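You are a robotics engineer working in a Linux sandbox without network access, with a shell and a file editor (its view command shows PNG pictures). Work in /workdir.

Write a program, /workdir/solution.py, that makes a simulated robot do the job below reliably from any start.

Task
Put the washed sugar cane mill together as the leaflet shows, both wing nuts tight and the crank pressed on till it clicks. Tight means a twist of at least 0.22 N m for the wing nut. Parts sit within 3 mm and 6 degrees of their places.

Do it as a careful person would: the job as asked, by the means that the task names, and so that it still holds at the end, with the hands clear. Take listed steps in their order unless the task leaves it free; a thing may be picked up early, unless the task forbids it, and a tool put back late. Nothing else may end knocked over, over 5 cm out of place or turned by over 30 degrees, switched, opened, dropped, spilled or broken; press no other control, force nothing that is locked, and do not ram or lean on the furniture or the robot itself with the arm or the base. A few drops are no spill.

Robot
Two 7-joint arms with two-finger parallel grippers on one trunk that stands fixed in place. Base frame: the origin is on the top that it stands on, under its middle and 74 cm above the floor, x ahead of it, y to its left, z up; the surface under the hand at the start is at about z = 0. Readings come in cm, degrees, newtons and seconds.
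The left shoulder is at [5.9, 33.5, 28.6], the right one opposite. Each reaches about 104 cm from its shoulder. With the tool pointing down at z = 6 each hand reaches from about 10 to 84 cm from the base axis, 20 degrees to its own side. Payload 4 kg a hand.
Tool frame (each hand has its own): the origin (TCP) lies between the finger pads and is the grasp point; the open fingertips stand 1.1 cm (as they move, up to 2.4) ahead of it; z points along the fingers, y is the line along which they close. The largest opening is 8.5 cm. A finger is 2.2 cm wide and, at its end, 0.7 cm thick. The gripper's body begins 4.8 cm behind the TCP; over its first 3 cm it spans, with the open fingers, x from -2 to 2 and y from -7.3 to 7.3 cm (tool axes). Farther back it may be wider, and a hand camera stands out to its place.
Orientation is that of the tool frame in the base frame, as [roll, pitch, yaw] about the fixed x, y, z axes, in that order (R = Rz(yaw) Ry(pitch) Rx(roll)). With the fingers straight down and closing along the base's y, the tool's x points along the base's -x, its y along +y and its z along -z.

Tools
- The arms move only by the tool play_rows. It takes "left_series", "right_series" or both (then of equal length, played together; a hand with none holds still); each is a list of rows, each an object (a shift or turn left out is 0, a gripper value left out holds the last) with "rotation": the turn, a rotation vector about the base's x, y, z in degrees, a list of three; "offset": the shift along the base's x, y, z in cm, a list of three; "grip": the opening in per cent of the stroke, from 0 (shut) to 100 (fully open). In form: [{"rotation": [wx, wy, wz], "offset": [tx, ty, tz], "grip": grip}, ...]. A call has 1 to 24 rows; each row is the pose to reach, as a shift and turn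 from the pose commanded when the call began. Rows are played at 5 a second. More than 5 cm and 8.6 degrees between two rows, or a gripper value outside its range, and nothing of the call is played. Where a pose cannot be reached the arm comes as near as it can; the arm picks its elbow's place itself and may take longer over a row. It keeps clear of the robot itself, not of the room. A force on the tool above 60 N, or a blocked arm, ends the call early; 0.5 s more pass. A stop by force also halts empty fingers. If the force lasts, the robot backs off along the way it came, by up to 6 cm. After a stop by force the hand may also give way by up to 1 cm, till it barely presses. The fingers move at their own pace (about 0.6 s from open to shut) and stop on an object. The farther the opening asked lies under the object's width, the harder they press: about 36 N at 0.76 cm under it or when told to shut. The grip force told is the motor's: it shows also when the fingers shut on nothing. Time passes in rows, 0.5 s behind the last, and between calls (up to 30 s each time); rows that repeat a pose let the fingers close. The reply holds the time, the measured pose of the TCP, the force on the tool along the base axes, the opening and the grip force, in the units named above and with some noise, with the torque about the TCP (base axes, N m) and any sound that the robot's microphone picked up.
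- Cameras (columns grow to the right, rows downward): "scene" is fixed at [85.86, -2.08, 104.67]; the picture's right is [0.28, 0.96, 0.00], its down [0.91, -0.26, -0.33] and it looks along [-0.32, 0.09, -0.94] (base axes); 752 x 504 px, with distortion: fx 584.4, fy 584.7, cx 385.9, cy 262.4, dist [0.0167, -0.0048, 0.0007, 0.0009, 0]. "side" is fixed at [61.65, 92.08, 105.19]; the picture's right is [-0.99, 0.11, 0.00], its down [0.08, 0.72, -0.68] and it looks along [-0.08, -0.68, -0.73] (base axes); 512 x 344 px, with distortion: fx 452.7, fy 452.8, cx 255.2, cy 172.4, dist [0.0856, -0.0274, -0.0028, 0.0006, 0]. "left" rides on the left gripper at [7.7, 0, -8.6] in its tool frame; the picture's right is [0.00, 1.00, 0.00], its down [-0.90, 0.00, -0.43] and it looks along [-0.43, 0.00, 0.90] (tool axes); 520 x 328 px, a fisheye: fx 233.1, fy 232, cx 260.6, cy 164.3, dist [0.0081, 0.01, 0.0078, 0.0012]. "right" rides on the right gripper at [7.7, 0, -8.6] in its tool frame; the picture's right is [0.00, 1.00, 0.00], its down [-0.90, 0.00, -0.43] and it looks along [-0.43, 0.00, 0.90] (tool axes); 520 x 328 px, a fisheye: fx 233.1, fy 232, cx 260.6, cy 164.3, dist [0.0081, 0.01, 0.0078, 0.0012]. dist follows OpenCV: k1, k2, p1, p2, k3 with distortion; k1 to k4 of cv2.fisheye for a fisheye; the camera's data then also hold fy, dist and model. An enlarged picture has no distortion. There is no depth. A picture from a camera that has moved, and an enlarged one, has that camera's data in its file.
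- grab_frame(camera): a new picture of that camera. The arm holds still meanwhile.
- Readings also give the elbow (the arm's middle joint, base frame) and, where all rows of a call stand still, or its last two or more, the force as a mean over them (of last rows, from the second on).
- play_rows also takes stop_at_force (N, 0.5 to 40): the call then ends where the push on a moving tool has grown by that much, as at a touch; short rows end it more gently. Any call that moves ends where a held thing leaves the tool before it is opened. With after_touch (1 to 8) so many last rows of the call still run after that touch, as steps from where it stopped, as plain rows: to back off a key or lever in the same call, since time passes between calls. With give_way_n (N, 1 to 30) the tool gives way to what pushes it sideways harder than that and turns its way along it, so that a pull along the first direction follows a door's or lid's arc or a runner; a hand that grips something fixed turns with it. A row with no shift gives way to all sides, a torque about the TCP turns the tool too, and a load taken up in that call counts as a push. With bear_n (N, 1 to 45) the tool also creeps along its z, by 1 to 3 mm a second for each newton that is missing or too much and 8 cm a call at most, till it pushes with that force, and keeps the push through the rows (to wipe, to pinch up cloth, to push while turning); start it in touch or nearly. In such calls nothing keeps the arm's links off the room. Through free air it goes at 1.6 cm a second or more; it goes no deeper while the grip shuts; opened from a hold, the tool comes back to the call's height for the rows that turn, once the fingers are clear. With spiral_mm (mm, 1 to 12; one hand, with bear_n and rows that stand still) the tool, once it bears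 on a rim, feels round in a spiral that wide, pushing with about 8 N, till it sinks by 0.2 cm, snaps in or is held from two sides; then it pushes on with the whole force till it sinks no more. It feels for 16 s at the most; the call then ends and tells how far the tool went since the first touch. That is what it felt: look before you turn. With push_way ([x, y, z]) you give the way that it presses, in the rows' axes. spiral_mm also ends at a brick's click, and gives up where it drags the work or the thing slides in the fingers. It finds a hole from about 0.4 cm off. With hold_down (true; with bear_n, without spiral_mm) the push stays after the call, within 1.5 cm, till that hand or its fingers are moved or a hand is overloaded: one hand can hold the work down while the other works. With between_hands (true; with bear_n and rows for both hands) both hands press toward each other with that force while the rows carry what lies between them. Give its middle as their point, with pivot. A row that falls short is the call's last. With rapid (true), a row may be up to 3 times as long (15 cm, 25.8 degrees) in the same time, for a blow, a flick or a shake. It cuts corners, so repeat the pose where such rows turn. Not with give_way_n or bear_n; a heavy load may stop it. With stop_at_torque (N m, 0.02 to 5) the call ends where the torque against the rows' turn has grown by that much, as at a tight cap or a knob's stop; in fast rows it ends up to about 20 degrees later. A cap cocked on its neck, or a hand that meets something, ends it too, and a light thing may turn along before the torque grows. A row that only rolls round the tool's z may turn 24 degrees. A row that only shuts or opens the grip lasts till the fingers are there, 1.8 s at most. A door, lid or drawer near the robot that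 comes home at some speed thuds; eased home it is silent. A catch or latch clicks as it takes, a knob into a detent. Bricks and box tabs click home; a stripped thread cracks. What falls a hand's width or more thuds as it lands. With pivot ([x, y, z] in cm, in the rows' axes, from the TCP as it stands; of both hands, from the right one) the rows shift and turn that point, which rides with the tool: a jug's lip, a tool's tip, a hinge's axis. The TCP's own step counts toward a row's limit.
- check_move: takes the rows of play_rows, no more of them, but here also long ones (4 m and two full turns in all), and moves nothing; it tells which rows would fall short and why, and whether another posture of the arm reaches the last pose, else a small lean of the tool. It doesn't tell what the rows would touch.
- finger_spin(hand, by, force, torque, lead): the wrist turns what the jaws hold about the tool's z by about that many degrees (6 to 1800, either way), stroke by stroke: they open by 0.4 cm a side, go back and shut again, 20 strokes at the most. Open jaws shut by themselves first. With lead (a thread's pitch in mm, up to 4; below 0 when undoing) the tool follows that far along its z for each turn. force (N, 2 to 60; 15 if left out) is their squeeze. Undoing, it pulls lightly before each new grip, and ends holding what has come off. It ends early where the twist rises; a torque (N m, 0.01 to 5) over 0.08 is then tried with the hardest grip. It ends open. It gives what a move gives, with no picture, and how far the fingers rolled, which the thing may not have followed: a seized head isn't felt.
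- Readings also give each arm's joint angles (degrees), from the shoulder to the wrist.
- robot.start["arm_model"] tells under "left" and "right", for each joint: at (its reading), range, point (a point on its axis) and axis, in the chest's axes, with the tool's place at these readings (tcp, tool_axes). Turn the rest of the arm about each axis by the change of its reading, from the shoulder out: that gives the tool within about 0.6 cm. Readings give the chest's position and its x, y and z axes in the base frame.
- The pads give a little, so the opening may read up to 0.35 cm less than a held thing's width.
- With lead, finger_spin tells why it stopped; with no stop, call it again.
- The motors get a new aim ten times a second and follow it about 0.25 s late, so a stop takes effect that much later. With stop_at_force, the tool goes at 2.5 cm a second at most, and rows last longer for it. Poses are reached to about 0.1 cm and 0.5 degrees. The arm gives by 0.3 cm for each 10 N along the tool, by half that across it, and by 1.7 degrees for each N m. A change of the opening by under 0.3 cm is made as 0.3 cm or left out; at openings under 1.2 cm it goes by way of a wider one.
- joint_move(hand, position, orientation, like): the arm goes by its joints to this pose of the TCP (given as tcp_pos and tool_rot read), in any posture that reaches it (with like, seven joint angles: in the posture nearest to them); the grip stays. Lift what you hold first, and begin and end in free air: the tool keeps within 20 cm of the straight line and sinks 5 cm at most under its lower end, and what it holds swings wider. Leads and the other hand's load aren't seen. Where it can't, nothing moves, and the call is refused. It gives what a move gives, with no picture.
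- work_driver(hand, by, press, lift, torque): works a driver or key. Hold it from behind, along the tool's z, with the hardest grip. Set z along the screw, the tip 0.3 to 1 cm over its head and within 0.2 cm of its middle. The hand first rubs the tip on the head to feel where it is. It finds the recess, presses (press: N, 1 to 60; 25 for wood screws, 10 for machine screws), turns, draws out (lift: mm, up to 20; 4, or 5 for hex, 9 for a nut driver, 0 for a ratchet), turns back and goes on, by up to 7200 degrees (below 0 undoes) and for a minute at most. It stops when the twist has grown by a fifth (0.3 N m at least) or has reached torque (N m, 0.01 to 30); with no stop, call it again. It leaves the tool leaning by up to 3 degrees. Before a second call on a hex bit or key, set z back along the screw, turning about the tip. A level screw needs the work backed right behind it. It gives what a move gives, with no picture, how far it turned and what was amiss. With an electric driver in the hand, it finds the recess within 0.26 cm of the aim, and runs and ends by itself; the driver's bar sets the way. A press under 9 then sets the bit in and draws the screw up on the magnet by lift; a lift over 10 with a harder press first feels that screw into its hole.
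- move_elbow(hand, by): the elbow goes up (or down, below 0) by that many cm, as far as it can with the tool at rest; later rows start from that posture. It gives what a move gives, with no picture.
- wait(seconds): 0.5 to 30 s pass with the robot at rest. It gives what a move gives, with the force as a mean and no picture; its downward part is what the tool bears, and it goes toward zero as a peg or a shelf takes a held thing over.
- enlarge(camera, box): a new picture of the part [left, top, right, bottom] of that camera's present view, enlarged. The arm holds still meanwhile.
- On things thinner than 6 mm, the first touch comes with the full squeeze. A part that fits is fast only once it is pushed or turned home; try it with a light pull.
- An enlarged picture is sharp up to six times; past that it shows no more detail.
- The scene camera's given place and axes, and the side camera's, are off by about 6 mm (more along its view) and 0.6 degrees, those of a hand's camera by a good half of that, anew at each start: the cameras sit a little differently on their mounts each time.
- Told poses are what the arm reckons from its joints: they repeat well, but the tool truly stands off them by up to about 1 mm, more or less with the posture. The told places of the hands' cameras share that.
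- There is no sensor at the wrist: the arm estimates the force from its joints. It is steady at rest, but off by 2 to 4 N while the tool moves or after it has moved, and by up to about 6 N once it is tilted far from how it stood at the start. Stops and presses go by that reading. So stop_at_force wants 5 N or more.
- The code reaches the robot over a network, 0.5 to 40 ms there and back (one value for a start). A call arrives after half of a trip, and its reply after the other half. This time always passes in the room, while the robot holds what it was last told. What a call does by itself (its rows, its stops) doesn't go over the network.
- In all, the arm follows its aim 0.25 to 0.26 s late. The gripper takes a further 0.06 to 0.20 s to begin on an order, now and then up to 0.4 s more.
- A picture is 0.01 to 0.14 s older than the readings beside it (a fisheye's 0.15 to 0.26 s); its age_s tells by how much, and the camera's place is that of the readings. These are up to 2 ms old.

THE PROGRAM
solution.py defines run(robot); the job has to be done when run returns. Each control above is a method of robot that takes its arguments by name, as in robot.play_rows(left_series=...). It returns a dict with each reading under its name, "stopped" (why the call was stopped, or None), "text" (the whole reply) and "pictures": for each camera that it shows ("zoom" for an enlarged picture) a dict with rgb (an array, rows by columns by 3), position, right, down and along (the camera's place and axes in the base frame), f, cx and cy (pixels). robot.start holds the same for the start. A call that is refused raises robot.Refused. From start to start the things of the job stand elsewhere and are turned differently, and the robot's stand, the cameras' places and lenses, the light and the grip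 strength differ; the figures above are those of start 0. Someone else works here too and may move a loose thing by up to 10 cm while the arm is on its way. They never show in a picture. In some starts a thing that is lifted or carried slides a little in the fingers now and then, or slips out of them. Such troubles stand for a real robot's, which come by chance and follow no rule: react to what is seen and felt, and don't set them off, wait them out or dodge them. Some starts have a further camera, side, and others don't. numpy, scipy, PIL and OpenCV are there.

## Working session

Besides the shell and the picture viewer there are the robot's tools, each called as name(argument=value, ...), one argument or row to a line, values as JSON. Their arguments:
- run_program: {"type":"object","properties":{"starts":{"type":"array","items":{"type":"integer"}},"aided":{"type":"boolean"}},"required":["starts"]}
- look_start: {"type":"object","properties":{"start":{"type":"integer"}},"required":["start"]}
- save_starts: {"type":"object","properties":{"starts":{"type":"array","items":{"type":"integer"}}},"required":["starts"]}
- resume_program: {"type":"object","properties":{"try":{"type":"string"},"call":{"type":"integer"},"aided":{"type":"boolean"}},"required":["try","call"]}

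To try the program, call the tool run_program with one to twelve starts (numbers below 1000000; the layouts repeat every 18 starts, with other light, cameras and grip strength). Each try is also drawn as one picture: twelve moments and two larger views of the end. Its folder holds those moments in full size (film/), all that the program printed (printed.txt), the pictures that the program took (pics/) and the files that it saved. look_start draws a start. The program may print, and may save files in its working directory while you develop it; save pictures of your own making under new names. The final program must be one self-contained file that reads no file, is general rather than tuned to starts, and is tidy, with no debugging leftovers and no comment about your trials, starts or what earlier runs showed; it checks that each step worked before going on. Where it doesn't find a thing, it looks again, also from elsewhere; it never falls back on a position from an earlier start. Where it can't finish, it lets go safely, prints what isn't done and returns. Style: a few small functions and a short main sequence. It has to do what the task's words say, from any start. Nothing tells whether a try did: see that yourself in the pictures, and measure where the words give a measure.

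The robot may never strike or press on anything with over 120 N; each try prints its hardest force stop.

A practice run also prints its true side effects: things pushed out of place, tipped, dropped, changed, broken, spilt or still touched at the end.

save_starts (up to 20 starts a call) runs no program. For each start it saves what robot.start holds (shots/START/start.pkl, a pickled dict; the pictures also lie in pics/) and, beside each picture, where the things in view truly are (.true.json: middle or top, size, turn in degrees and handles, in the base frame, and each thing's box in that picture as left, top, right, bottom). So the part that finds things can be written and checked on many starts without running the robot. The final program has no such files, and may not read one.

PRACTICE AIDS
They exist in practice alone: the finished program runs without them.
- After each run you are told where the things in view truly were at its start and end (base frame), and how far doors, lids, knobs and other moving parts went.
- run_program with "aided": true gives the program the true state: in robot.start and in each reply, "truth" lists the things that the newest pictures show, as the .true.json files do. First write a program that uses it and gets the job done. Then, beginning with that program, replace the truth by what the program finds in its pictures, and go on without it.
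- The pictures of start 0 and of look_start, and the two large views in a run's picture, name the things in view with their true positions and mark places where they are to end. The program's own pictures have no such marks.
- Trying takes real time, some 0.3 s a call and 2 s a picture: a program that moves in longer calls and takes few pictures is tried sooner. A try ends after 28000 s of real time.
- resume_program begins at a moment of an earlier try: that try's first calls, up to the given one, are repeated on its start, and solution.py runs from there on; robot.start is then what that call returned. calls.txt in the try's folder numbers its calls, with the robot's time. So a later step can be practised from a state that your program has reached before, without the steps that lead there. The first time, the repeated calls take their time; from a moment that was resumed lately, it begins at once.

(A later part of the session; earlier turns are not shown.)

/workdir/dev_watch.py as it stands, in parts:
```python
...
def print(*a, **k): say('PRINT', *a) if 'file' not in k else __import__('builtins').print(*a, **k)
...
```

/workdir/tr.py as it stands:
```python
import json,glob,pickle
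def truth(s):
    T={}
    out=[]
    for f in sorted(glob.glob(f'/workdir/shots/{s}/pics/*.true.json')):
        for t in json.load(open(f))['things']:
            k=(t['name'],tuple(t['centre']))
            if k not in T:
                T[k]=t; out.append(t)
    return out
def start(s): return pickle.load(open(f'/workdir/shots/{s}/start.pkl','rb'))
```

```bash
cd /workdir && cat src/h_steps.py src/i_main.py; cat build.py dev_tail.py dev_watch.py m_all.py; cat sum.sh lg.sh
```

```text
# ---------------------------------------------------------------- fitting the parts

# The places of the parts in the frame's axes, in the leaflet's order; a nut's is where its thread begins.
SEATS = {PAN: [shift(0, PAN_Y, 1.4)], SIEVE: [shift(0, PAN_Y - 3.5, 1.8)], LOWER: [shift(0, AXIS_Y, 6.35)],
         BLOCK: [shift(side * POST_X, AXIS_Y, 8.45) for side in SIDES], DRIVE: [shift(0, AXIS_Y, 10.55)],
         PLATE: [shift(0, AXIS_Y, 13.0)], NUT: [shift(*stud, 14.4) for stud in STUDS],
         CRANK: [shift(7.17, AXIS_Y, 10.55)]}
# The turns at its seat among which a part may be put in.
TURNS = {NUT: [Z * angle for angle in range(0, 180, 10)], CRANK: [X * angle for angle in (90, 105, -45, -30, -60)]}
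# The heights over its seat at which a part is lined up anew; it is lowered to the last one.
HEIGHTS = {PAN: (12.5, 1.3, 0), SIEVE: (2.6, 0), LOWER: (8.0, 0), BLOCK: (6.6, 4.2), DRIVE: (3.8, 0), PLATE: (2.7, 0),
           NUT: (1.3, 0), CRANK: (0,)}
NUT_HOME = 13.8
TIGHT = 0.45


def see_frame(bench, arm, picture):
    """Corrects the frame's pose from a picture of the hand's camera."""
    frame = bench.frame
    screens = bench.placed(frame) + arm.body(arm.pose, arm.width)[4:]
    pose, share = refine([picture], frame.shape, flat(frame.pose), [0.2, 0.2, 0.05, 0.1, 0.1, 0.4], screens, 0.8)
    if share > 0.3:
        bench.set_frame(pose)
    elif len(picture.edges(frame.shape, frame.pose, screens)[0]) > 100:
        bench.frame_moved = True
        raise Trouble('the frame is not where it was')


def come_over(bench, arm, place):
    """Carries the held part over a place in the frame's axes, high enough to clear the mill."""
    tool = bring(arm, bench.frame.pose @ place)
    rise = OVER_MILL - min(lowest(*piece) for piece in arm.body(tool, arm.width))
    while rise > 1 and arm.slack(shift(z=rise) @ tool) < 3:
        rise -= 1
    go(bench, arm, shift(z=max(rise, 1)) @ tool)


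def line_up(bench, arm, place):
    """Brings the held part to a place in the frame's axes, by sight of both."""
    thing = arm.held
    for _ in range(3):
        thing.pose = arm.pose @ arm.in_hand
        corners = np.vstack([thing.corners, apply(bench.frame.pose @ shift(z=-2) @ place, thing.shape.corners)])
        picture = arm.look(around(corners, 0.5 + 3 / thing.shape.radius))
        see_frame(bench, arm, picture)
        see_held(bench, arm, picture)
        goal = bring(arm, bench.frame.pose @ place)
        miss = gap(arm.pose, goal)
        if arm.slack(goal) < 0 or clearance(gripper(goal, arm.width), bench.placed(), 0.1) < 0:
            raise Trouble(f'the {thing.kind.name} has slid too far in the fingers')
        arm.slide(goal, 1.5)
        if miss[0] < 0.15 and miss[1] < 1.0:
            return


def ease_in(arm, goal, way, short):
    """Moves the held part along way to the tool's goal, feeling round for the opening if it stops too far short."""
    arm.slide(goal, 0.5, stop_at_force=7)
    if (goal - arm.pose)[:3, 3] @ way > short:
        arm.slide(shift(*way * -0.2) @ arm.pose)
        arm.play([arm.pose] * 3, bear_n=6, spiral_mm=4, push_way=way.tolist())
    if (goal - arm.pose)[:3, 3] @ way > short:
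        raise Trouble(f'the {arm.held.kind.name} does not go in')


def seen_in(bench, thing, seats, picture):
    """The seat among these in which the picture shows the part, or None, and the part's pose.

    A part that isn't even near is taken to have fallen.
    """
    places = [bench.frame.pose @ seat for seat in seats]
    fits = [refine([picture], thing.shape, place, [0.3, 0.3, 0.8, 3, 3, 3], bench.placed(thing), 1.5) for place in places]
    (pose, share), seat, place = max(zip(fits, seats, places), key=lambda option: option[0][1])
    if share > 0.45 and np.linalg.norm(thing.kind.middle(pose) - thing.kind.middle(place)) < 0.5:
        return seat, place
    return None, pose if share > 0.55 else shift(z=-lowest(thing.shape, place)) @ place


def lower_in(bench, arm, seat):
    """Lowers the held part into its seat and lets go. Tells whether it is then seen to sit there."""
    thing, heights = arm.held, HEIGHTS[arm.held.kind]
    come_over(bench, arm, shift(z=heights[0]) @ seat)
    for here, there in zip(heights, heights[1:]):
        line_up(bench, arm, shift(z=here) @ seat)
        ease_in(arm, bring(arm, bench.frame.pose @ shift(z=there - 0.1) @ seat), -Z, 0.5)
    let_go(bench, arm)
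    picture = arm.look(around(apply(bench.frame.pose @ seat, thing.shape.corners), 1.0))
    thing.seat, thing.pose = seen_in(bench, thing, [seat], picture)
    return thing.seat is not None


def hold_mill(bench, arm):
    """Steadies the mill by its top plate, as far from the other arm as it can."""
    plate = bench.all_of(PLATE)[0]
    options = [(pose, grip) for pose in PLATE.variants(plate.pose) for x in (0, 1, 2)
               for grip in grips((x, 0, 0.4), Y, -Z, 5.6, 0.8, (0, 12, 24, 34, 44))]
    costs = [awkwardness(bench, arm, plate, pose, grip) - 40 * bench.room(arm, pose @ grip.pose, grip.opening, 3, *bench.things)
             for pose, grip in options]
    (pose, grip), cost = options[np.argmin(costs)], min(costs)
    tool = pose @ grip.pose
    if cost == np.inf:
        raise Trouble('no hand can hold the mill')
    arm.set_width(grip.opening)
    travel(bench, arm, tool @ shift(z=-STAND_OFF))
    arm.slide(tool, stop_at_force=7)
    arm.set_width(0)
    arm.held, arm.grip, arm.in_hand = plate, grip, inv(grip.pose)
    if abs(arm.width - grip.width) > grip.play:
        raise Trouble('the top plate is not between the fingers')


def bear(arm, way, force):
    """Pushes along way with that force. Returns how far the tool went."""
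    start = arm.pose
    arm.play([start] * 10, bear_n=force, push_way=way.tolist())
    return (arm.pose - start)[:3, 3] @ way


def press_on(bench, arm, seat):
    """Presses the held crank onto the shaft till it clicks, while the other hand holds the mill."""
    come_over(bench, arm, shift(x=3.4) @ seat)
    line_up(bench, arm, shift(x=3.4) @ seat)
    hold_mill(bench, bench.other(arm))
    line_up(bench, arm, shift(x=2.7) @ seat)
    inward, arm.heard = -bench.frame.pose[:3, 0], ''
    ease_in(arm, bring(arm, bench.frame.pose @ shift(x=0.25) @ seat), inward, 0.8)
    for force in (30, 42):
        if 'snap' not in arm.heard:
            bear(arm, inward, force)
    bear(arm, inward, 1)
    if 'snap' not in arm.heard and bear(arm, -inward, 10) > 1.5:
        raise Trouble('the crank does not click on')
    arm.held.seat = SEATS[CRANK][0]
    for hand in (arm, bench.other(arm)):
        let_go(bench, hand)


def twist(arm):
    """The torque with which the held thing resists a turn about the tool's z."""
    return -arm.reading('wrist_torque') @ arm.pose[:3, 2]


def is_tight(arm):
    """Turns the nut on by small steps from a slack start. Tells whether it resists with the torque wanted."""
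    slack = twist(arm)
    for _ in range(5):
        arm.play([arm.pose @ turn(Z * 3)] * 3)
        if twist(arm) - slack > TIGHT:
            return True
    return False


def tighten(bench, nut):
    """Turns a nut down its stud, half a turn to a grip, till it is tight."""
    grip = GRIPS[NUT][0]
    cost, arm, pose = min(((awkwardness(bench, arm, nut, pose, grip), arm, pose)
                           for arm in bench.arms for pose in NUT.variants(nut.pose)), key=lambda option: option[0])
    if cost == np.inf:
        raise Trouble('no hand can turn the wing nut')
    grasp(bench, arm, nut, pose, grip)
    place = nut.seat[:3, 3].copy()
    for _ in range(24):
        angles = np.linspace(0, min(180, 90 - arm.posture(arm.pose)[5]), 24)[1:]
        stopped = angles[0] > 0 and arm.play([arm.pose @ turn(Z * angle) for angle in angles], stop_at_torque=0.4)
        tight = stopped and is_tight(arm)
        place[2] = NUT_HOME if tight else max(place[2] - 0.04, NUT_HOME + 0.1)
        nut.seat = axes(place, (inv(bench.frame.pose) @ arm.pose @ arm.in_hand)[:3, 1], Z)
        if tight:
            let_go(bench, arm)
            if seen_in(bench, nut, [nut.seat], arm.look(around(nut.corners, 1.0)))[0] is None:
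                raise Trouble('the wing nut is stuck before it is down')
            return
        if arm.posture(arm.pose)[5] > 45:
            arm.set_width(4.6)
            arm.play([arm.pose @ turn(Z * -22.5 * k) for k in range(1, 9)], rapid=True)
            arm.raise_elbow()
            arm.slide(bring(arm, bench.frame.pose @ nut.seat @ turn(Z * 180)))
            arm.set_width(0)
    raise Trouble('the wing nut does not get tight')


def free_seats(bench, kind):
    """The places in the frame's axes that a part of this kind may still take, with all the turns allowed there."""
    taken = [other.seat for other in bench.all_of(kind) if other.seat is not None]
    return [seat @ turn(rotvec) for seat in SEATS[kind] for rotvec in TURNS.get(kind, [0 * Z])
            if all(gap(seat, other)[0] > 2 for other in taken)]


def find_part(bench, thing):
    """Finds a part: in the mill if it was last seen there, else on the table. Returns a close picture of it."""
    if thing.pose is not NOWHERE and bench.over_mill(thing.middle):
        seats = free_seats(bench, thing.kind)
        nearest = min(seats, key=lambda seat: gap(bench.frame.pose @ seat, thing.pose)[0])
        corners = apply(bench.frame.pose @ nearest, thing.shape.corners)
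        picture = view(bench, corners.mean(0), 24).look(around(corners, 1.5))
        thing.seat, thing.pose = seen_in(bench, thing, [seat for seat in seats if gap(seat, nearest)[0] < 1], picture)
        if thing.corners[:, 2].min() > 0.5:
            return picture
    return locate(bench, thing)


def fit_part(bench, thing):
    """Carries a part to a free seat, by way of the table where it needs another grip."""
    kind, above = thing.kind, shift(z=HEIGHTS[thing.kind][-1])
    fitters = [arm for arm in bench.arms if kind is not CRANK or arm.outward * bench.frame.pose[1, 0] >= 0]
    for _ in range(6):
        picture = find_part(bench, thing)
        if thing.seat is not None:
            return
        goals = [bench.frame.pose @ above @ seat for seat in free_seats(bench, kind)]
        arm, carry, final = plan(bench, thing, goals, fitters)
        end = take(bench, arm, thing, carry, picture)
        seat = inv(bench.frame.pose @ above) @ end
        if not final:
            set_down(bench, arm, end)
        elif kind is CRANK:
            return press_on(bench, arm, seat)
        elif lower_in(bench, arm, seat):
            return
    raise Trouble(f'the {kind.name} does not come to sit in its place')
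# ---------------------------------------------------------------- the job

def set_in_order(bench):
    """Lets go of the mill, puts loose parts that the hands hold aside, and finds the frame if it has moved."""
    loose = [arm for arm in bench.arms if arm.held and arm.held.seat is None]
    for arm in loose:
        arm.call('wait', seconds=0.5)
        if bench.other(arm).held:
            arm.slide(shift(*3 * bench.frame.pose[:3, 0]) @ arm.pose, 0.5)
        lift(bench, arm)
    for arm in bench.arms:
        if arm not in loose:
            let_go(bench, arm)
    for arm in loose:
        put_aside(bench, arm)
    if bench.frame_moved:
        find_frame(bench)


def attempt(bench, tries, step, *arguments):
    """Does a step, setting things in order and trying again when it goes wrong."""
    for _ in range(tries):
        try:
            set_in_order(bench)
            return step(bench, *arguments)
        except (Trouble, bench.robot.Refused) as trouble:
            print(f'{step.__name__}: {trouble}')
    raise Trouble(f'{step.__name__} has failed {tries} times')


def withdraw(bench, arm):
    """Takes the hand clear. What it can't put aside, it lowers till it touches and leaves there."""
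    try:
        attempt(bench, 2, park, arm)
    except Trouble:
        with contextlib.suppress(Trouble, bench.robot.Refused):
            if arm.held:
                arm.slide(shift(z=-arm.pose[2, 3]) @ arm.pose, 0.5, stop_at_force=6)
                let_go(bench, arm)
            arm.slide(raised(arm.pose, 30), stop_at_force=10)


def run(robot):
    bench = Bench(robot)
    to_do = [(step, kind, k) for kind, seats in SEATS.items() for k in range(len(seats))
             for step in ((fit_part, tighten) if kind is NUT else (fit_part,))]
    try:
        for doubtful in attempt(bench, 3, survey):
            attempt(bench, 2, locate, doubtful)
        while to_do:
            step, kind, k = to_do[0]
            attempt(bench, 7, step, bench.all_of(kind)[k])
            to_do.pop(0)
        print('The mill is put together: both wing nuts are tight and the crank has clicked on.')
    except Trouble as trouble:
        print(f'Stopped, as {trouble}. Not done:', ', '.join(f'{step.__name__} ({kind.name})' for step, kind, _ in to_do))
    for arm in bench.arms:
        withdraw(bench, arm)
"""build.py final | build.py dev MAIN.py [checkpoint.pkl]"""
import glob,sys,base64,zlib
src='\n\n'.join(open(f).read().rstrip('\n')+'\n' for f in sorted(glob.glob('/workdir/src/[a-z]_*.py')))
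if sys.argv[1]=='dev':
    src+=open('/workdir/dev_tail.py').read()+open('/workdir/dev_watch.py').read()
    src+='\nBLOB = %r\n'%(base64.b64encode(zlib.compress(open(sys.argv[3],'rb').read())) if len(sys.argv)>3 else None)
    src+=open(sys.argv[2]).read()
    src+='''
def run(robot):
    robot = DEV['robot'] = Proxy(robot)
    bench = restore(robot, BLOB) if BLOB else Bench(robot)
    DEV['bench'] = bench
    try: dev_main(bench)
    except Exception as e: traceback.print_exc(file=_LOG); print(repr(e)); 'last' in DEV and say(show_last('crash'))
    checkpoint(DEV['bench'], 'end'); say('cpu', time.process_time())
'''
open('/workdir/solution.py','w').write(src); compile(src,'solution.py','exec'); print(len(src.split('\n')),'lines')


# ================================================================ DEV HARNESS
import pickle, time, sys, io, os, base64, traceback, zlib
DEV = dict(n=0, fig=0, t0=time.time(), truth={})
_G = globals()
import types
sys.modules['sol'] = _m = types.ModuleType('sol')
for _n in ('Bench', 'Arm', 'Thing', 'Grip'):
    if _n in _G: _G[_n].__module__ = 'sol'; setattr(_m, _n, _G[_n])
_LOG = open('log.txt', 'w') if __name__ != 'offline' else sys.stdout
class _P(pickle.Pickler):
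    def persistent_id(self, o):
        if isinstance(o, Kind): return ('kind', [k for k, v in _G.items() if v is o][0])
        if isinstance(o, Shape):
            for k, v in _G.items():
                if v is o: return ('shape', k)
                if isinstance(v, Kind) and v.shape is o: return ('kshape', k)
            return ('fingers', round(float(o.solids[1][:, 1].min() * 2), 1))
        if isinstance(o, Proxy): return ('robot', '')
        if isinstance(o, Picture): return ('pic', (o.data, o.mount, o.screens))
class _U(pickle.Unpickler):
    def persistent_load(self, p):
        t, k = p
        if t in ('kind', 'shape'): return _G[k]
        if t == 'kshape': return _G[k].shape
        if t == 'fingers': return fingers_shape(k)
        if t == 'pic': return Picture(*k)
        return DEV.get('robot')
    def find_class(self, m, n):
        return _G[n] if n in ('Bench', 'Arm', 'Thing', 'Grip') else super().find_class(m, n)
def dumps(o):
    b = io.BytesIO(); _P(b).dump(o); return b.getvalue()
def loads(b): return _U(io.BytesIO(b)).load()
def say(*a): print(f"[{DEV['n']} {time.time()-DEV['t0']:.0f}s]", *a, file=_LOG, flush=True)
def six(p): return np.r_[p[:3, 3].round(2), rotvec_of(p).round(1)].tolist()
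class Proxy:
    def __init__(self, robot):
        self.r, self.start, self.Refused = robot, robot.start, robot.Refused
        self.note(robot.start)
    def note(self, r):
        for t in r.get('truth') or []: DEV['truth'].setdefault(t['name'], {})[tuple(t['centre'])] = (DEV['n'], t)
    def __getattr__(self, name):
        def f(**k):
            try: r = getattr(self.r, name)(**k)
            except self.Refused as e:
                say('REFUSED', name, e); raise
            DEV['n'] += 1; self.note(r)
            extra = [l for l in r['text'].split('\n') if l and not l.startswith(('left_', 'right_', 'left joints', 'right joints', 'time_s', 'chest', 'truth'))] if name not in ('enlarge', 'grab_frame') else []
            if r['stopped'] or extra: say('   ', name, ' '.join(extra).replace('the force on the tool changed by as much as was asked; the commanded pose now lies on the row\'s line, as far along as the tool got', 'FORCE')[:600])
            return r
        return f
def dev_overlay(pic, items):
    im = np.ascontiguousarray(pic.data['rgb'].copy())
    for shape, pose, screens in items:
        for p in pic.edges(shape, pose, screens)[1]:
            u, v = p.round().astype(int); im[v, u] = (255, 0, 0)
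    return im
def dev_save(tag, ims):
    DEV['fig'] += 1
    cv2.imwrite(f"d{DEV['n']:04d}_{DEV['fig']:03d}_{tag}.jpg", np.hstack(ims)[..., ::-1], [cv2.IMWRITE_JPEG_QUALITY, 92])
def dev_truth(thing):
    names = [n for n in DEV['truth'] if thing.kind.name.split()[-1] in n and thing.kind.name.split()[0] in n]
    c = [v for n in names for v in DEV['truth'][n].values()]
    if not c: return ''
    n, t = min(c, key=lambda v: np.linalg.norm(thing.middle - v[1]['centre']))
    return f"err {(thing.middle - t['centre']).round(2).tolist()} yaw {np.degrees(np.arctan2(thing.pose[1,0],thing.pose[0,0])):.1f}/{t['yaw']} tilt {tilt_of(thing.pose[:3,2],Z):.1f}/{t['tilt']} (call {n})"
def checkpoint(bench, tag):
    open(f"ck_{DEV['n']:04d}_{tag}.pkl", 'wb').write(dumps((bench, {k: v for k, v in bench.robot.start.items()}, DEV['n'])))
    say('CHECKPOINT', tag)
def restore(robot, blob):
    DEV['robot'] = robot
    now = robot.start
    bench, start, DEV['n'] = loads(zlib.decompress(base64.b64decode(blob)))
    robot.start = start
    bench.left.readings.update({k: v for k, v in now.items() if k.startswith(('left_', 'right_'))})
    return bench
def watch(name, after=None, before=None):
    if name not in _G: return
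    f = _G[name]
    def g(*a, **k):
        if before: before(*a, **k)
        r = f(*a, **k)
        if after: after(r, *a, **k)
        return r
    g.__name__ = name
    _G[name] = g
watch('calibrate', lambda r, bench, arm: say('calibrated', arm.side, six(arm.mount), dev_truth(bench.frame)))
_fit = fit
def fit(scene, spread, reaches, start=0.0):
    r = _fit(scene, spread, reaches, start)
    DEV['last'] = (scene, r)
    return r
def show_last(tag):
    scene, (numbers, shares) = DEV['last']
    ims = {}
    for pic, cam, shape, pose, screens in scene(numbers):
        ims.setdefault(id(pic), (pic, []))[1].append((shape, pic.pose @ inv(cam) @ pose, screens))
    ims = [dev_overlay(*v) for v in ims.values()]
    h = max(i.shape[0] for i in ims)
    dev_save(tag, [np.pad(i, ((0, h - i.shape[0]), (0, 0), (0, 0))) for i in ims])
    return np.round(shares, 2).tolist()
watch('calibrate', lambda r, bench, arm: say('   shares', show_last('cal')))
watch('sightings', lambda r, bench, picture, kind, *a: say('sightings', kind.name, [(round(float(m), 2), round(float(s), 2)) for m, s, p in r], dev_truth(Thing(kind, r[0][2])) if r else ''))
def _added(r, bench, picture, kind, *a):
    t = bench.things[-1]
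    if kind is SIEVE:
        say('final', [(t.kind.name, dev_truth(t)) for t in bench.things])
        dev_save('survey', [cv2.resize(dev_overlay(picture, [(t.shape, t.pose, []) for t in bench.things]), None, fx=1, fy=1)])
watch('add_best', _added)
watch('add_leaflet', lambda r, bench, p: say('leaflet', dev_truth(bench.things[-1])))
def _refined(r, pictures, shape, pose, spread, screens, doubt, pivot=None):
    caller = sys._getframe(2).f_code.co_name
    if caller == 'at_rest': caller = sys._getframe(3).f_code.co_name
    if caller == '<listcomp>': caller = 'sits'
    if caller == '<genexpr>': caller = sys._getframe(3).f_code.co_name.replace('see_', '')
    if caller == 'fit_held': return
    if caller in ('sightings', 'calibrate', 'add_leaflet'): return
    name = [v.name for v in _G.values() if isinstance(v, Kind) and v.shape is shape]
    pv = shift(*apply(pose, shape.centre)) if pivot is None else pivot
    d = six(inv(pv) @ r[0] @ inv(pose) @ pv)
    ims = [dev_overlay(p, [(shape, r[0], screens)]) for p in pictures]
    dev_save(caller, ims)
    kind = [v for v in _G.values() if isinstance(v, Kind) and v.shape is shape]
    say('  ', caller, name, 'moved', d, 'share', round(r[1], 2), 'fig', DEV['fig'], dev_truth(Thing(kind[0], r[0])) if kind and shape is not FRAME.shape else '')
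    open(f"f{DEV['fig']:03d}.pkl", 'wb').write(dumps((pictures, shape, pose, spread, screens, doubt, pivot, r)))
watch('refine', _refined)
watch('inspect', lambda r, bench, thing, spot: r and dev_save('inspect', [dev_overlay(r, [(thing.shape, thing.pose, [])])]))
watch('plan', lambda r, bench, thing, goal, fitters: say('plan', thing.kind.name, r[0].side, 'grip', (GRIPS[thing.kind]+[r[1].grip]).index(r[1].grip), 'final', r[2], 'pick', r[0].posture(r[1].start @ r[1].grip.pose).round().tolist(), 'put', r[0].posture(r[1].end @ r[1].grip.pose).round().tolist(), six(r[1].end)[:3]))
watch('take', lambda r, bench, arm, thing, carry, first: say('taken', thing.kind.name, 'width', arm.width, 'force', arm.reading('gripper_force'), arm.reading('wrist_force').tolist(), 'in hand', six(arm.in_hand @ carry.grip.pose)))
_sw = Arm.set_width
def _set_width(self, w):
    _sw(self, w)
    if w == 0 and sys._getframe(1).f_code.co_name != 'tighten': say('   shut to', self.width, self.reading('wrist_force').tolist())
Arm.set_width = _set_width
watch('let_go', before=lambda bench, arm: arm.held and say('let go at', six(inv(DEV['bench'].frame.pose) @ arm.pose @ arm.in_hand), 'z', round((arm.pose @ arm.in_hand)[2, 3], 2), 'force', arm.reading('wrist_force').tolist()))
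def dev_elbow(arm): return round(float(np.linalg.norm(arm.reading('elbow') - arm.links(arm.posture(arm.pose))[1][:3, 3])), 1)
def dev_state(arm, tag): say(tag, six(inv(DEV['bench'].frame.pose) @ arm.pose @ arm.in_hand), 'F', arm.reading('wrist_force').tolist(), 'T', arm.reading('wrist_torque').tolist(), 'w', arm.width, 'roll', arm.posture(arm.pose).round()[5], 'elbow', dev_elbow(arm), arm.readings['time_s'])
watch('seen_in', lambda r, bench, thing, seat, pic: r[0] is not None or say('PRINT NOT SITTING', thing.kind.name))
watch('is_tight', lambda r, arm: dev_state(arm, f'tight {r}'), lambda arm: dev_state(arm, 'stopped'))

def print(*a, **k): say('PRINT', *a) if 'file' not in k else __import__('builtins').print(*a, **k)
watch('bear', lambda r, arm, way, force: dev_state(arm, f'bear {force} went {r:.2f}'))
watch('hold_mill', lambda r, bench, arm: say('holder', arm.posture(arm.pose).round().tolist(), arm.reading('wrist_force').tolist()))
watch('add_best', lambda r, bench, picture, kind: say('merit', kind.name, round(float(r), 2)))
_cnt = {}
watch('fit_part', lambda r, bench, thing: checkpoint(bench, thing.kind.name.split()[-1]))
watch('tighten', lambda r, bench, thing: checkpoint(bench, 'tight'))
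watch('survey', lambda r, bench: checkpoint(bench, 'survey'))

def dev_true(thing, where):
    names = [n for n in DEV['truth'] if thing.kind.name.split()[-1] in n and thing.kind.name.split()[0] in n]
    c = [v for n in names for v in DEV['truth'][n].values() if v[0] == DEV['n']]
    return min(c, key=lambda v: np.linalg.norm(where - v[1]['centre']))[1] if c else None
def _heldwatch(f):
  def g(bench, arm, picture):
    thing, before = arm.held, arm.in_hand
    t = dev_true(thing, thing.kind.middle(arm.pose @ before))
    try: f(bench, arm, picture)
    finally:
        dev_save('held', [dev_overlay(picture, [(thing.shape, arm.pose @ arm.bias @ arm.in_hand, bench.placed())])])
        open(f"h{DEV['fig']:03d}.pkl", 'wb').write(dumps((picture, thing.kind, arm.pose, before, arm.width, bench.placed(), t, (), DEV.get('takes', 0))))
        d = inv(arm.pose)[:3, :3] @ (thing.kind.middle(arm.pose @ arm.in_hand) - t['centre']) if t else np.zeros(3)
        say('   held', thing.kind.name, 'moved', six(arm.in_hand @ inv(before))[3:], (thing.kind.middle(arm.in_hand) - thing.kind.middle(before)).round(2).tolist(), 'fig', DEV['fig'], 'toolerr', d.round(2).tolist(), 'bias', round(arm.bias[2, 3], 2), dev_truth(thing))
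  return g
see_held, see_gripped = _heldwatch(see_held), _heldwatch(see_gripped)
def _track(name):
    for arm in (DEV['bench'].arms if 'bench' in DEV else []):
        key = 'track' + arm.side
        if not arm.held or arm.held.seat is not None: DEV.pop(key, 0); continue
        t = dev_true(arm.held, arm.held.kind.middle(arm.pose @ arm.in_hand))
        if t:
            c = apply(inv(arm.pose), t['centre'])
            if key in DEV and np.linalg.norm(c - DEV[key]) > 0.2:
                say('SLIDE', arm.held.kind.name, (c - DEV[key]).round(2).tolist(), 'down in tool', (-arm.pose[2, :3]).round(1).tolist(), 'at', arm.pose[:3, 3].round().tolist(), t['yaw'], t['tilt'], sys._getframe(4).f_code.co_name); DEV[key] = c
            DEV.setdefault(key, c)
_call = Arm.call
def _c(self, control, **k):
    r = _call(self, control, **k); _track(control); return r
Arm.call = _c
watch('take', before=lambda *a: DEV.update(takes=DEV.get('takes', 0) + 1))
_run = run
def dev_main(bench):
    if not BLOB:
        init = Bench.__init__
        def keep(self, robot): init(self, robot); DEV['bench'] = self
        Bench.__init__ = keep
        return _run(bench.robot)
    for kind in SEATS:
        for thing in bench.all_of(kind):
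            if thing.seat is None: attempt(bench, 5, fit_part, thing)
            if kind is NUT and thing.seat[2, 3] > NUT_HOME + 0.01: attempt(bench, 2, tighten, thing)
    for arm in bench.arms:
        attempt(bench, 2, park, arm)
    say('ALL DONE')
#!/bin/bash
for d in runs/$1_start*; do echo "== ${d#runs/} $(tail -1 $d/calls.txt | cut -d' ' -f1-3)"; grep "PRINT\|Traceback\|Error\|REFUSED\|SLIDE" $d/log.txt | sed 's/, /,/g; s/PRINT //' | cut -c1-${2:-130} | head -${3:-14}; done
#!/bin/bash
grep -v "final \[\|^ *[~^]*$" runs/$1*/log.txt | sed 's/, /,/g' | cut -c1-${2:-220}
```

```bash
cd /workdir; ls shots | head -40; python3 - <<'E'
import json,glob
for s in range(18):
    f=glob.glob(f'shots/{s}/pics/*scene.true.json')
    if not f: continue
    d=json.load(open(f[0]))
    d=d if isinstance(d,list) else d.get('things',d)
    print(s,[(t['name'],t['centre'],t['yaw'],t['tilt']) for t in d if 'nut' in t['name']])
E
```

```text
0
1
10
11
12
13
14
15
16
17
2
3
4
5
6
7
8
9
0 [('wing nut', [25.3, 28.7, 1.6], 44.0, 90), ('wing nut', [30.7, 30.6, 1.6], 38.0, 90)]
1 [('wing nut', [57.4, 34.2, 1.9], 85.0, 0), ('wing nut', [63.8, 38.9, 0.7], -145.0, 120)]
2 [('wing nut', [25.7, 29.9, 1.6], -60.0, 90), ('wing nut', [23.7, 37.7, 0.8], 111.0, 90)]
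3 [('wing nut', [23.4, 27.1, 1.6], -125.0, 90), ('wing nut', [23.3, 32.2, 1.9], 149.0, 0)]
4 [('wing nut', [55.3, 31.5, 1.6], -87.0, 90), ('wing nut', [56.9, 41.3, 0.8], 154.0, 90)]
5 [('wing nut', [58.5, 38.0, 1.6], -99.0, 90), ('wing nut', [55.2, 50.2, 0.8], -94.0, 90)]
6 [('wing nut', [23.3, 24.8, 1.9], 131.0, 0), ('wing nut', [22.1, 37.0, 0.8], -22.0, 90)]
7 [('wing nut', [61.0, 30.4, 1.6], 84.0, 90), ('wing nut', [59.5, 41.0, 0.8], -49.0, 90)]
8 [('wing nut', [48.5, 49.3, 1.5], -55.0, 90), ('wing nut', [55.5, 53.9, 1.5], -34.0, 90)]
9 [('wing nut', [24.2, 26.9, 1.6], -99.0, 90), ('wing nut', [28.1, 30.9, 1.6], 122.0, 90)]
10 [('wing nut', [29.0, 24.5, 1.6], 179.0, 90), ('wing nut', [21.3, 35.8, 0.8], -38.0, 90)]
11 [('wing nut', [25.2, 27.6, 1.6], 106.0, 90), ('wing nut', [22.3, 38.2, 0.8], -24.0, 90)]
12 [('wing nut', [28.7, 28.3, 1.6], 76.0, 90), ('wing nut', [23.8, 32.2, 1.6], -52.0, 90)]
13 [('wing nut', [23.9, 27.4, 1.6], -138.0, 90), ('wing nut', [21.3, 36.2, 0.8], 116.0, 90)]
14 [('wing nut', [52.2, 38.8, 1.9], 93.0, 0), ('wing nut', [53.8, 43.5, 0.8], 27.0, 89)]
15 [('wing nut', [27.0, 30.8, 1.6], 46.0, 90), ('wing nut', [20.1, 39.8, 0.8], 58.0, 90)]
16 [('wing nut', [54.3, 44.2, 1.5], -157.0, 90), ('wing nut', [54.2, 49.0, 1.6], 125.0, 90)]
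17 [('wing nut', [24.9, 25.4, 1.6], 86.0, 90), ('wing nut', [30.5, 31.5, 1.6], 7.0, 90)]
```

```bash
cd /workdir && cat t_plan.py t_drops.py offline.py; ./lg.sh 032_start58 170 | grep -n "nut" | head -50
```

```text
exec(open('/workdir/offline.py').read())
import time
class Sim:
    Refused=RuntimeError
    def __init__(self,b): self.b=b; self.rows=0; self.worst=(99,'')
    def wait(self,**k): return {}
    def play_rows(self,rapid=False,**k):
        for arm in self.b.arms:
            rows=k.get(arm.side+'_series')
            if not rows: continue
            st=arm.pose; prev=st
            for r in rows:
                p=turn(r.get('rotation',[0,0,0]))@st; p[:3,3]=st[:3,3]+r.get('offset',[0,0,0])
                d,a=gap(prev,p); assert d<=(15 if rapid else 5) and (a<=(25.8 if rapid else 8.6) or d<0.01 and a<=24),(d,a); prev=p; self.rows+=1
                s=arm.slack(p)
                if s<self.worst[0]: self.worst=(round(s),arm.side,arm.posture(p).round().tolist())
            w=rows[-1].get('grip'); w=None if w is None else (w*0.085 or DEV['w'])
            set_pose(arm,p,w)
        DEV['stop']=DEV.get('stop',0)-('stop_at_torque' in k)
        return {'stopped':'torque' if 'stop_at_torque' in k and DEV['stop']<=0 else None}
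Arm.raise_elbow=lambda self: None
Arm.look=lambda self,points=None: 'pic'
refine=lambda pictures,shape,pose,*a: (pose,0.8)
sightings=lambda bench,picture,kind,spots,cell,thing: [(3,0.8,thing.pose)]
_plan=plan
def plan(bench,thing,goal,fitters):
    t0=time.time(); arm,c,final=_plan(bench,thing,goal,fitters); DEV['w']=c.grip.width
    DEV['out'].append(f"{arm.side[0]}{(GRIPS[thing.kind]+[c.grip]).index(c.grip) if c.grip.play<1 else 'P'}"+('' if final else f"@{c.end[0,3]:.0f},{c.end[1,3]:.0f}")+f"({c.cost:.0f}"+(f" {time.time()-t0:.0f}s)" if time.time()-t0>3 else ')'))
    return arm,c,final
KINDS=[globals()[k] for k in sys.argv[1].split(',')] if sys.argv[1]!='all' else [PAN,SIEVE,LOWER,BLOCK,DRIVE,PLATE,NUT,CRANK]
is_tight=lambda arm: True
def see_gripped(bench,arm,p): arm.bias=np.eye(4)
def see_frame(*a): pass
def bear(arm,way,f):
    arm.heard='snap'; o=b.other(arm)
    if f>20: DEV['out'].append('gap %.1f holder %s'%(clearance(arm.body(arm.pose,0.8)[:4],o.body(o.pose,5.6)[:4],9),(round(rotvec_of(inv(b.frame.pose)@arm.pose@arm.in_hand)[0]),'cam',(inv(arm.in_hand)[2,0]).round(),'room',round(clearance(gripper(arm.pose,1.4),b.placed(),3),1))))
_hm=hold_mill
def hold_mill(b,arm):
    w=DEV['w']; DEV['w']=5.6; _hm(b,arm); DEV['w']=w; DEV['out'].append('H%.1f lean %.0f r%.1f'%(b.room(arm,arm.pose,5.6,4,*b.things),tilt_of(arm.pose[:3,2],-Z),b.room(arm,arm.pose,6.8,4)))
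for s in map(int,sys.argv[2:]):
    b=load_ck(f'benches/{s}.pkl'); b.robot=sim=Sim(b); DEV['out']=[]; b.misses=[]
    for a in b.arms: a.robot=sim; a.heard=''
    for board in b.all_of(*BOARDS): board.pose = board.kind.nearest(board.pose, b.frame.pose)
    for kind in (PAN,SIEVE,LOWER,BLOCK,DRIVE,PLATE,NUT,CRANK):
        for thing,seat in zip(b.all_of(kind),SEATS[kind]):
            if kind in KINDS:
                DEV['out'].append('| '+kind.name.split()[-1])
                try:
                    fit_part(b,thing)
                    if kind is NUT and thing.seat is not None: DEV['w']=0.35; DEV['stop']=3; tighten(b,thing)
                    if thing.seat is None and not any(a.held for a in b.arms): raise Trouble('loops')
                except Trouble as e:
                    DEV['out'].append(f'!!! {e} @{thing.middle.round()}')
                    for a in b.arms: a.held=None; set_pose(a,parking(a))
            thing.seat=[q for q in SEATS[kind] if all(o.seat is None or gap(q,o.seat)[0]>2 for o in b.all_of(kind))][0] if thing.seat is None else thing.seat; b.set_frame(b.frame.pose)
    print(s,f'yaw {rotvec_of(b.frame.pose)[2]:.0f}',' '.join(DEV['out']),'rows',sim.rows,'slack',sim.worst,flush=True)
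import re,glob,sys
tot=0; takes={}
for f in sorted(glob.glob('runs/0[23]*/log.txt')):
    L=open(f).read().split('\n'); calls={int(l.split()[0]):float(l.split()[1]) for l in open(f[:-7]+'calls.txt') if l[0].isdigit()}
    tk=None
    for i,l in enumerate(L):
        m=re.match(r'\[(\d+) ',l)
        if not m: continue
        n=int(m[1])
        if '] plan ' in l: pl=re.search(r'plan (.*?) (left|right) grip (\d+) final (\w+)',l).groups()
        if '] taken ' in l: tk=n; k=(pl[0],int(pl[2])//2); takes[k]=takes.get(k,0)+1
        if 'has left the fingers' in l or 'slid too far' in l or 'askew' in l:
            nxt=[x for x in L[i:i+400] if 'sightings' in x and 'err' in x][:1]
            print(f[5:-8],pl,f'dt {calls.get(n,0)-calls.get(tk,0):.1f}' if tk and '] plan ' not in ''.join(L[i-4:i]) else 'early',l.split(':')[-1][-22:],re.findall(r'tilt \S+',nxt[0]) if nxt else '')
print(sorted(takes.items()))
import os; os.environ["OPENBLAS_NUM_THREADS"]="1"; os.environ["OMP_NUM_THREADS"]="1"
import glob,pickle,json,sys,os
_main=__name__
__name__='offline'
exec('\n\n'.join(open(f).read() for f in sorted(glob.glob('/workdir/src/[a-z]_*.py')))+open('/workdir/dev_tail.py').read())
from mont import mont
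import tr
class Mock:
    def __init__(self,s): self.start=tr.start(s%18)
def set_pose(arm,pose,width=None):
    arm.readings[arm.side+'_tcp_pos']=pose[:3,3].tolist(); arm.readings[arm.side+'_tool_rot']=Rotation.from_matrix(pose[:3,:3]).as_euler('xyz',degrees=True).tolist()
    if width is not None: arm.readings[arm.side+'_gripper_width']=width
def load_ck(f):
    bench,start,n=loads(open(f,'rb').read()); return bench
def load_pic(f,arm=None,width=8.5,mount=np.eye(4)):
    d=json.load(open(f[:-4]+'.json')); d={k:np.array(v) if isinstance(v,list) else v for k,v in d.items()}; d['rgb']=cv2.imread(f)[...,::-1].copy()
    P=Picture(d,mount)
    if arm: P.screens=gripper(P.told@inv(arm.camera),width)[:1]
    return P
def show(pics,items,out='/tmp/a.png',cols=3,scale=1):
    mont([dev_overlay(p,[(s,q,[]) for s,q in items]) for p in pics],out,cols,scale)
32:[69 182s] sightings wing nut [(2.8,0.79),(2.8,0.8),(2.8,0.79),(2.79,0.8),(1.81,0.48),(1.77,0.48)] err [-0.05,0.11,-0.04] yaw 154.4/154.0 tilt 89.6/90 (call 69)
33:[69 182s] merit wing nut 2.8
34:[69 196s] sightings wing nut [(2.8,0.8),(2.79,0.8),(1.95,0.51),(1.81,0.48),(1.63,0.44),(1.4,0.4)] err [0.01,0.12,-0.04] yaw -86.9/-87.0 tilt 89.9/90 (call 69)
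35:[69 196s] merit wing nut 2.8
161:[316 493s] sightings wing nut [(2.72,0.79),(2.7,0.79),(2.69,0.78),(1.98,0.43),(1.97,0.43),(1.96,0.42)] err [0.06,-0.04,-0.1] yaw 153.4/154.0 tilt 90.3/90 (call 316)
162:[316 494s] plan wing nut left grip 3 final True pick [10.0,48.0,91.0,-0.0,42.0,127.0] put [-3.0,64.0,109.0,-96.0,89.0,-7.0] [49.33,-1.97,14.45]
164:[322 501s]    <genexpr> ['wing nut'] moved [0.0,0.03,0.08,-3.2,0.7,-0.6] share 0.49 fig 84 err [0.04,-0.02,-0.02] yaw 152.8/154.0 tilt 91.0/90 (call 322)
165:[322 501s]    <genexpr> ['wing nut'] moved [0.0,0.03,0.08,0.5,0.7,-0.6] share 0.5 fig 85 err [0.04,-0.02,-0.02] yaw 152.8/154.0 tilt 91.0/90 (call 322)
166:[322 501s]    grasp ['wing nut'] moved [0.07,0.03,-0.12,1.7,-0.8,1.0] share 0.7 fig 86 err [0.04,0.05,-0.14] yaw 153.8/154.0 tilt 90.2/90 (call 322)
168:[327 508s]    held wing nut moved [-0.1,-0.1,-0.1] [0.08,0.03,0.0] fig 87 toolerr [-0.04,-0.05,0.03] bias 0.12 err [0.02,0.08,-0.03] yaw 153.9/154.0 tilt 90.3/90 (call 32
169:[328 509s] taken wing nut width 3.56 force 37.8 [-1.5,-0.5,-0.6] in hand [0.08,0.02,0.0,-0.3,-0.1,-0.1]
171:[333 519s]    held wing nut moved [5.4,-0.0,-0.0] [0.0,-0.01,0.0] fig 89 toolerr [-0.05,0.03,0.04] bias 0.12 err [0.03,-0.04,0.05] yaw -2.1/3.0 tilt 0.1/5 (call 333)
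173:[336 523s]    held wing nut moved [2.9,-0.0,-0.0] [0.0,-0.02,0.0] fig 91 toolerr [-0.05,0.04,0.11] bias 0.12 err [0.06,-0.1,0.05] yaw 0.1/8.0 tilt 0.2/5 (call 336)
175:[339 526s]    held wing nut moved [0.7,-0.0,-0.0] [0.0,-0.01,0.0] fig 93 toolerr [-0.06,0.05,0.13] bias 0.12 err [0.07,-0.12,-0.04] yaw 2.1/11.0 tilt 0.2/5 (call 337)
177:[345 532s]    seen_in ['wing nut'] moved [-0.01,-0.07,0.0,0.5,-0.4,1.3] share 0.65 fig 94 err [0.05,-0.15,0.02] yaw 4.1/12.0 tilt 0.7/0 (call 345)
178:[345 532s] CHECKPOINT nut
179:[352 541s]    <genexpr> ['wing nut'] moved [-0.06,0.06,-0.07,-0.1,0.5,9.7] share 0.78 fig 95 err [-0.0,-0.02,-0.05] yaw 12.5/12.0 tilt 0.5/0 (call 352)
180:[352 541s]    <genexpr> ['wing nut'] moved [-0.06,0.06,-0.07,-0.1,0.5,9.7] share 0.78 fig 96 err [-0.0,-0.02,-0.05] yaw 12.5/12.0 tilt 0.5/0 (call 352)
181:[352 541s]    grasp ['wing nut'] moved [-0.01,-0.0,-0.03,0.0,0.2,0.0] share 0.78 fig 97 err [-0.02,-0.02,-0.08] yaw 12.6/12.0 tilt 0.6/0 (call 352)
199:[456 779s]    seen_in ['wing nut'] moved [-0.07,0.12,-0.06,-1.1,-0.8,1.1] share 0.76 fig 98 err [-0.01,0.04,-0.04] yaw -18.8/-19.0 tilt 1.4/0 (call 456)
201:[463 789s] sightings wing nut [(1.5,0.53),(1.43,0.46),(1.02,0.33),(0.92,0.37),(0.71,0.25),(0.57,0.2)] err [0.1,-0.14,0.06] yaw -83.8/-87.0 tilt 88.8/90 (call 463)
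202:[463 794s] plan wing nut left grip 4 final False pick [-2.0,45.0,96.0,0.0,39.0,82.0] put [-43.0,39.0,113.0,3.0,27.0,14.0] [37.47,5.56,0.76]
204:[469 802s]    <genexpr> ['wing nut'] moved [0.04,-0.05,0.04,-27.3,0.6,-2.8] share 0.45 fig 100 err [0.05,-0.09,0.09] yaw -86.6/-87.0 tilt 88.8/90 (call 469)
205:[469 802s]    <genexpr> ['wing nut'] moved [0.05,-0.06,0.03,-0.5,1.1,-2.7] share 0.45 fig 101 err [0.05,-0.09,0.08] yaw -86.8/-87.0 tilt 89.9/90 (call 469)
206:[469 802s]    grasp ['wing nut'] moved [0.01,-0.05,-0.1,-2.3,0.9,-0.2] share 0.75 fig 102 err [0.04,-0.04,-0.0] yaw -86.6/-87.0 tilt 89.7/90 (call 469)
208:[473 808s] taken wing nut width 2.12 force 37.6 [-2.1,0.6,-0.6] in hand [0.46,0.0,0.06,0.0,-15.9,0.3]
210:[484 823s] sightings wing nut [(2.44,0.68),(2.44,0.67),(2.12,0.54),(1.91,0.47),(1.69,0.38),(1.36,0.32)] err [0.03,-0.07,0.03] yaw -59.0/-60.0 tilt 90.4/90 (call 484)
211:[484 823s] plan wing nut right grip 3 final True pick [51.0,45.0,99.0,-0.0,36.0,21.0] put [-18.0,64.0,113.0,79.0,91.0,4.0] [47.9,-13.08,14.41]
212:[492 832s]    <genexpr> ['wing nut'] moved [0.0,-0.05,-0.16,-6.8,-0.8,0.5] share 0.35 fig 104 err [-0.0,-0.03,-0.12] yaw -58.4/-60.0 tilt 89.6/90 (call 492)
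213:[492 832s]    <genexpr> ['wing nut'] moved [-0.0,-0.15,-0.17,-9.2,-0.2,-0.9] share 0.26 fig 105 err [-0.05,0.06,-0.14] yaw -59.8/-60.0 tilt 90.1/90 (call 492)
214:[492 832s]    grasp ['wing nut'] moved [0.0,-0.1,-0.04,-19.5,0.6,-1.6] share 0.82 fig 106 err [-0.06,0.06,-0.16] yaw -60.0/-60.0 tilt 90.0/90 (call 492)
216:[497 839s]    held wing nut moved [0.5,-0.0,-0.1] [0.17,-0.02,-0.0] fig 107 toolerr [0.1,0.01,-0.11] bias 0.19 err [0.05,0.04,0.01] yaw -60.2/-59.0 tilt 89.8/92 (call 477
217:[498 841s] taken wing nut width 3.52 force 37.8 [0.0,-0.5,-0.4] in hand [0.17,0.47,0.08,18.4,-0.0,-0.1]
218:[499 844s] SLIDE wing nut [0.14,0.04,-1.82] down in tool [0.9,0.1,0.4] at [34.0,-6.0,20.0] 107.0 11 go
220:[503 851s]    held wing nut moved [-0.1,56.0,0.1] [-0.2,0.0,-0.8] fig 109 toolerr [-0.23,0.0,1.05] bias 0.19 err [0.13,1.04,0.23] yaw 162.4/64.0 tilt 56.0/18 (call 503)
221:[503 851s] PRINT fit_part: the wing nut has slid too far in the fingers
222:[509 861s] SLIDE wing nut [-0.02,0.04,-0.21] down in tool [-0.0,0.0,1.0] at [54.0,-37.0,4.0] 134.0 72 set_down
224:[517 869s] sightings wing nut [(0.57,0.18),(0.49,0.13),(0.46,0.14),(0.46,0.15),(0.39,0.17),(0.34,0.1)] err [-0.13,-0.28,0.41] yaw 0.5/139.0 tilt 0.5/90 (call 517)
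225:[522 874s] sightings wing nut [(2.86,0.88),(2.74,0.84),(2.34,0.72),(2.19,0.65),(2.18,0.69),(2.04,0.64)] err [0.07,0.05,0.05] yaw 140.7/139.0 tilt 89.6/90 (call 522)
226:[527 878s] sightings wing nut [(1.81,0.73),(0.97,0.33),(0.95,0.35),(0.86,0.26),(0.53,0.18),(0.52,0.19)] err [0.08,0.01,0.0] yaw 140.0/139.0 tilt 90.9/90 (call 527)
227:[527 879s] plan wing nut right grip 3 final True pick [-2.0,48.0,89.0,-1.0,44.0,129.0] put [-18.0,64.0,113.0,79.0,91.0,4.0] [47.98,-13.03,14.41]
229:[533 886s]    <genexpr> ['wing nut'] moved [0.01,-0.0,0.0,0.6,-0.4,-0.2] share 0.69 fig 111 err [0.09,0.01,0.01] yaw 139.6/139.0 tilt 90.4/90 (call 533)
230:[533 886s]    <genexpr> ['wing nut'] moved [0.01,-0.0,0.01,-39.3,-0.7,0.1] share 0.69 fig 112 err [0.09,0.02,0.02] yaw 139.5/139.0 tilt 90.1/90 (call 533)
231:[533 886s]    grasp ['wing nut'] moved [0.06,0.01,-0.12,0.8,-0.3,-0.0] share 0.84 fig 113 err [0.13,0.07,-0.11] yaw 139.4/139.0 tilt 89.8/90 (call 533)
233:[538 891s]    held wing nut moved [-0.8,0.0,-0.2] [0.18,-0.02,-0.0] fig 114 toolerr [-0.01,-0.01,-0.1] bias 0.17 err [0.11,0.15,0.1] yaw 139.4/140.0 tilt 89.8/90 (call 53
234:[539 892s] taken wing nut width 3.52 force 37.4 [-0.3,0.7,-0.4] in hand [0.18,0.45,0.07,17.6,-0.0,-0.2]
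237:[542 899s] SLIDE wing nut [11.14,0.28,11.03] down in tool [1.0,-0.0,0.0] at [48.0,-15.0,27.0] -19.0 0 go
239:[543 900s] PRINT fit_part: the wing nut has left the fingers
241:[549 905s]    seen_in ['wing nut'] moved [-0.94,-0.05,-0.69,0.9,-4.8,0.2] share 0.37 fig 115 err [1.84,-0.68,-7.96] yaw 102.8/162.0 tilt 4.9/12 (call 541)
242:[549 905s]    seen_in ['wing nut'] moved [-0.2,-0.63,0.08,0.2,0.4,-1.2] share 0.15 fig 116 err [2.58,-1.26,-7.2] yaw 111.3/162.0 tilt 0.5/12 (call 541)
```

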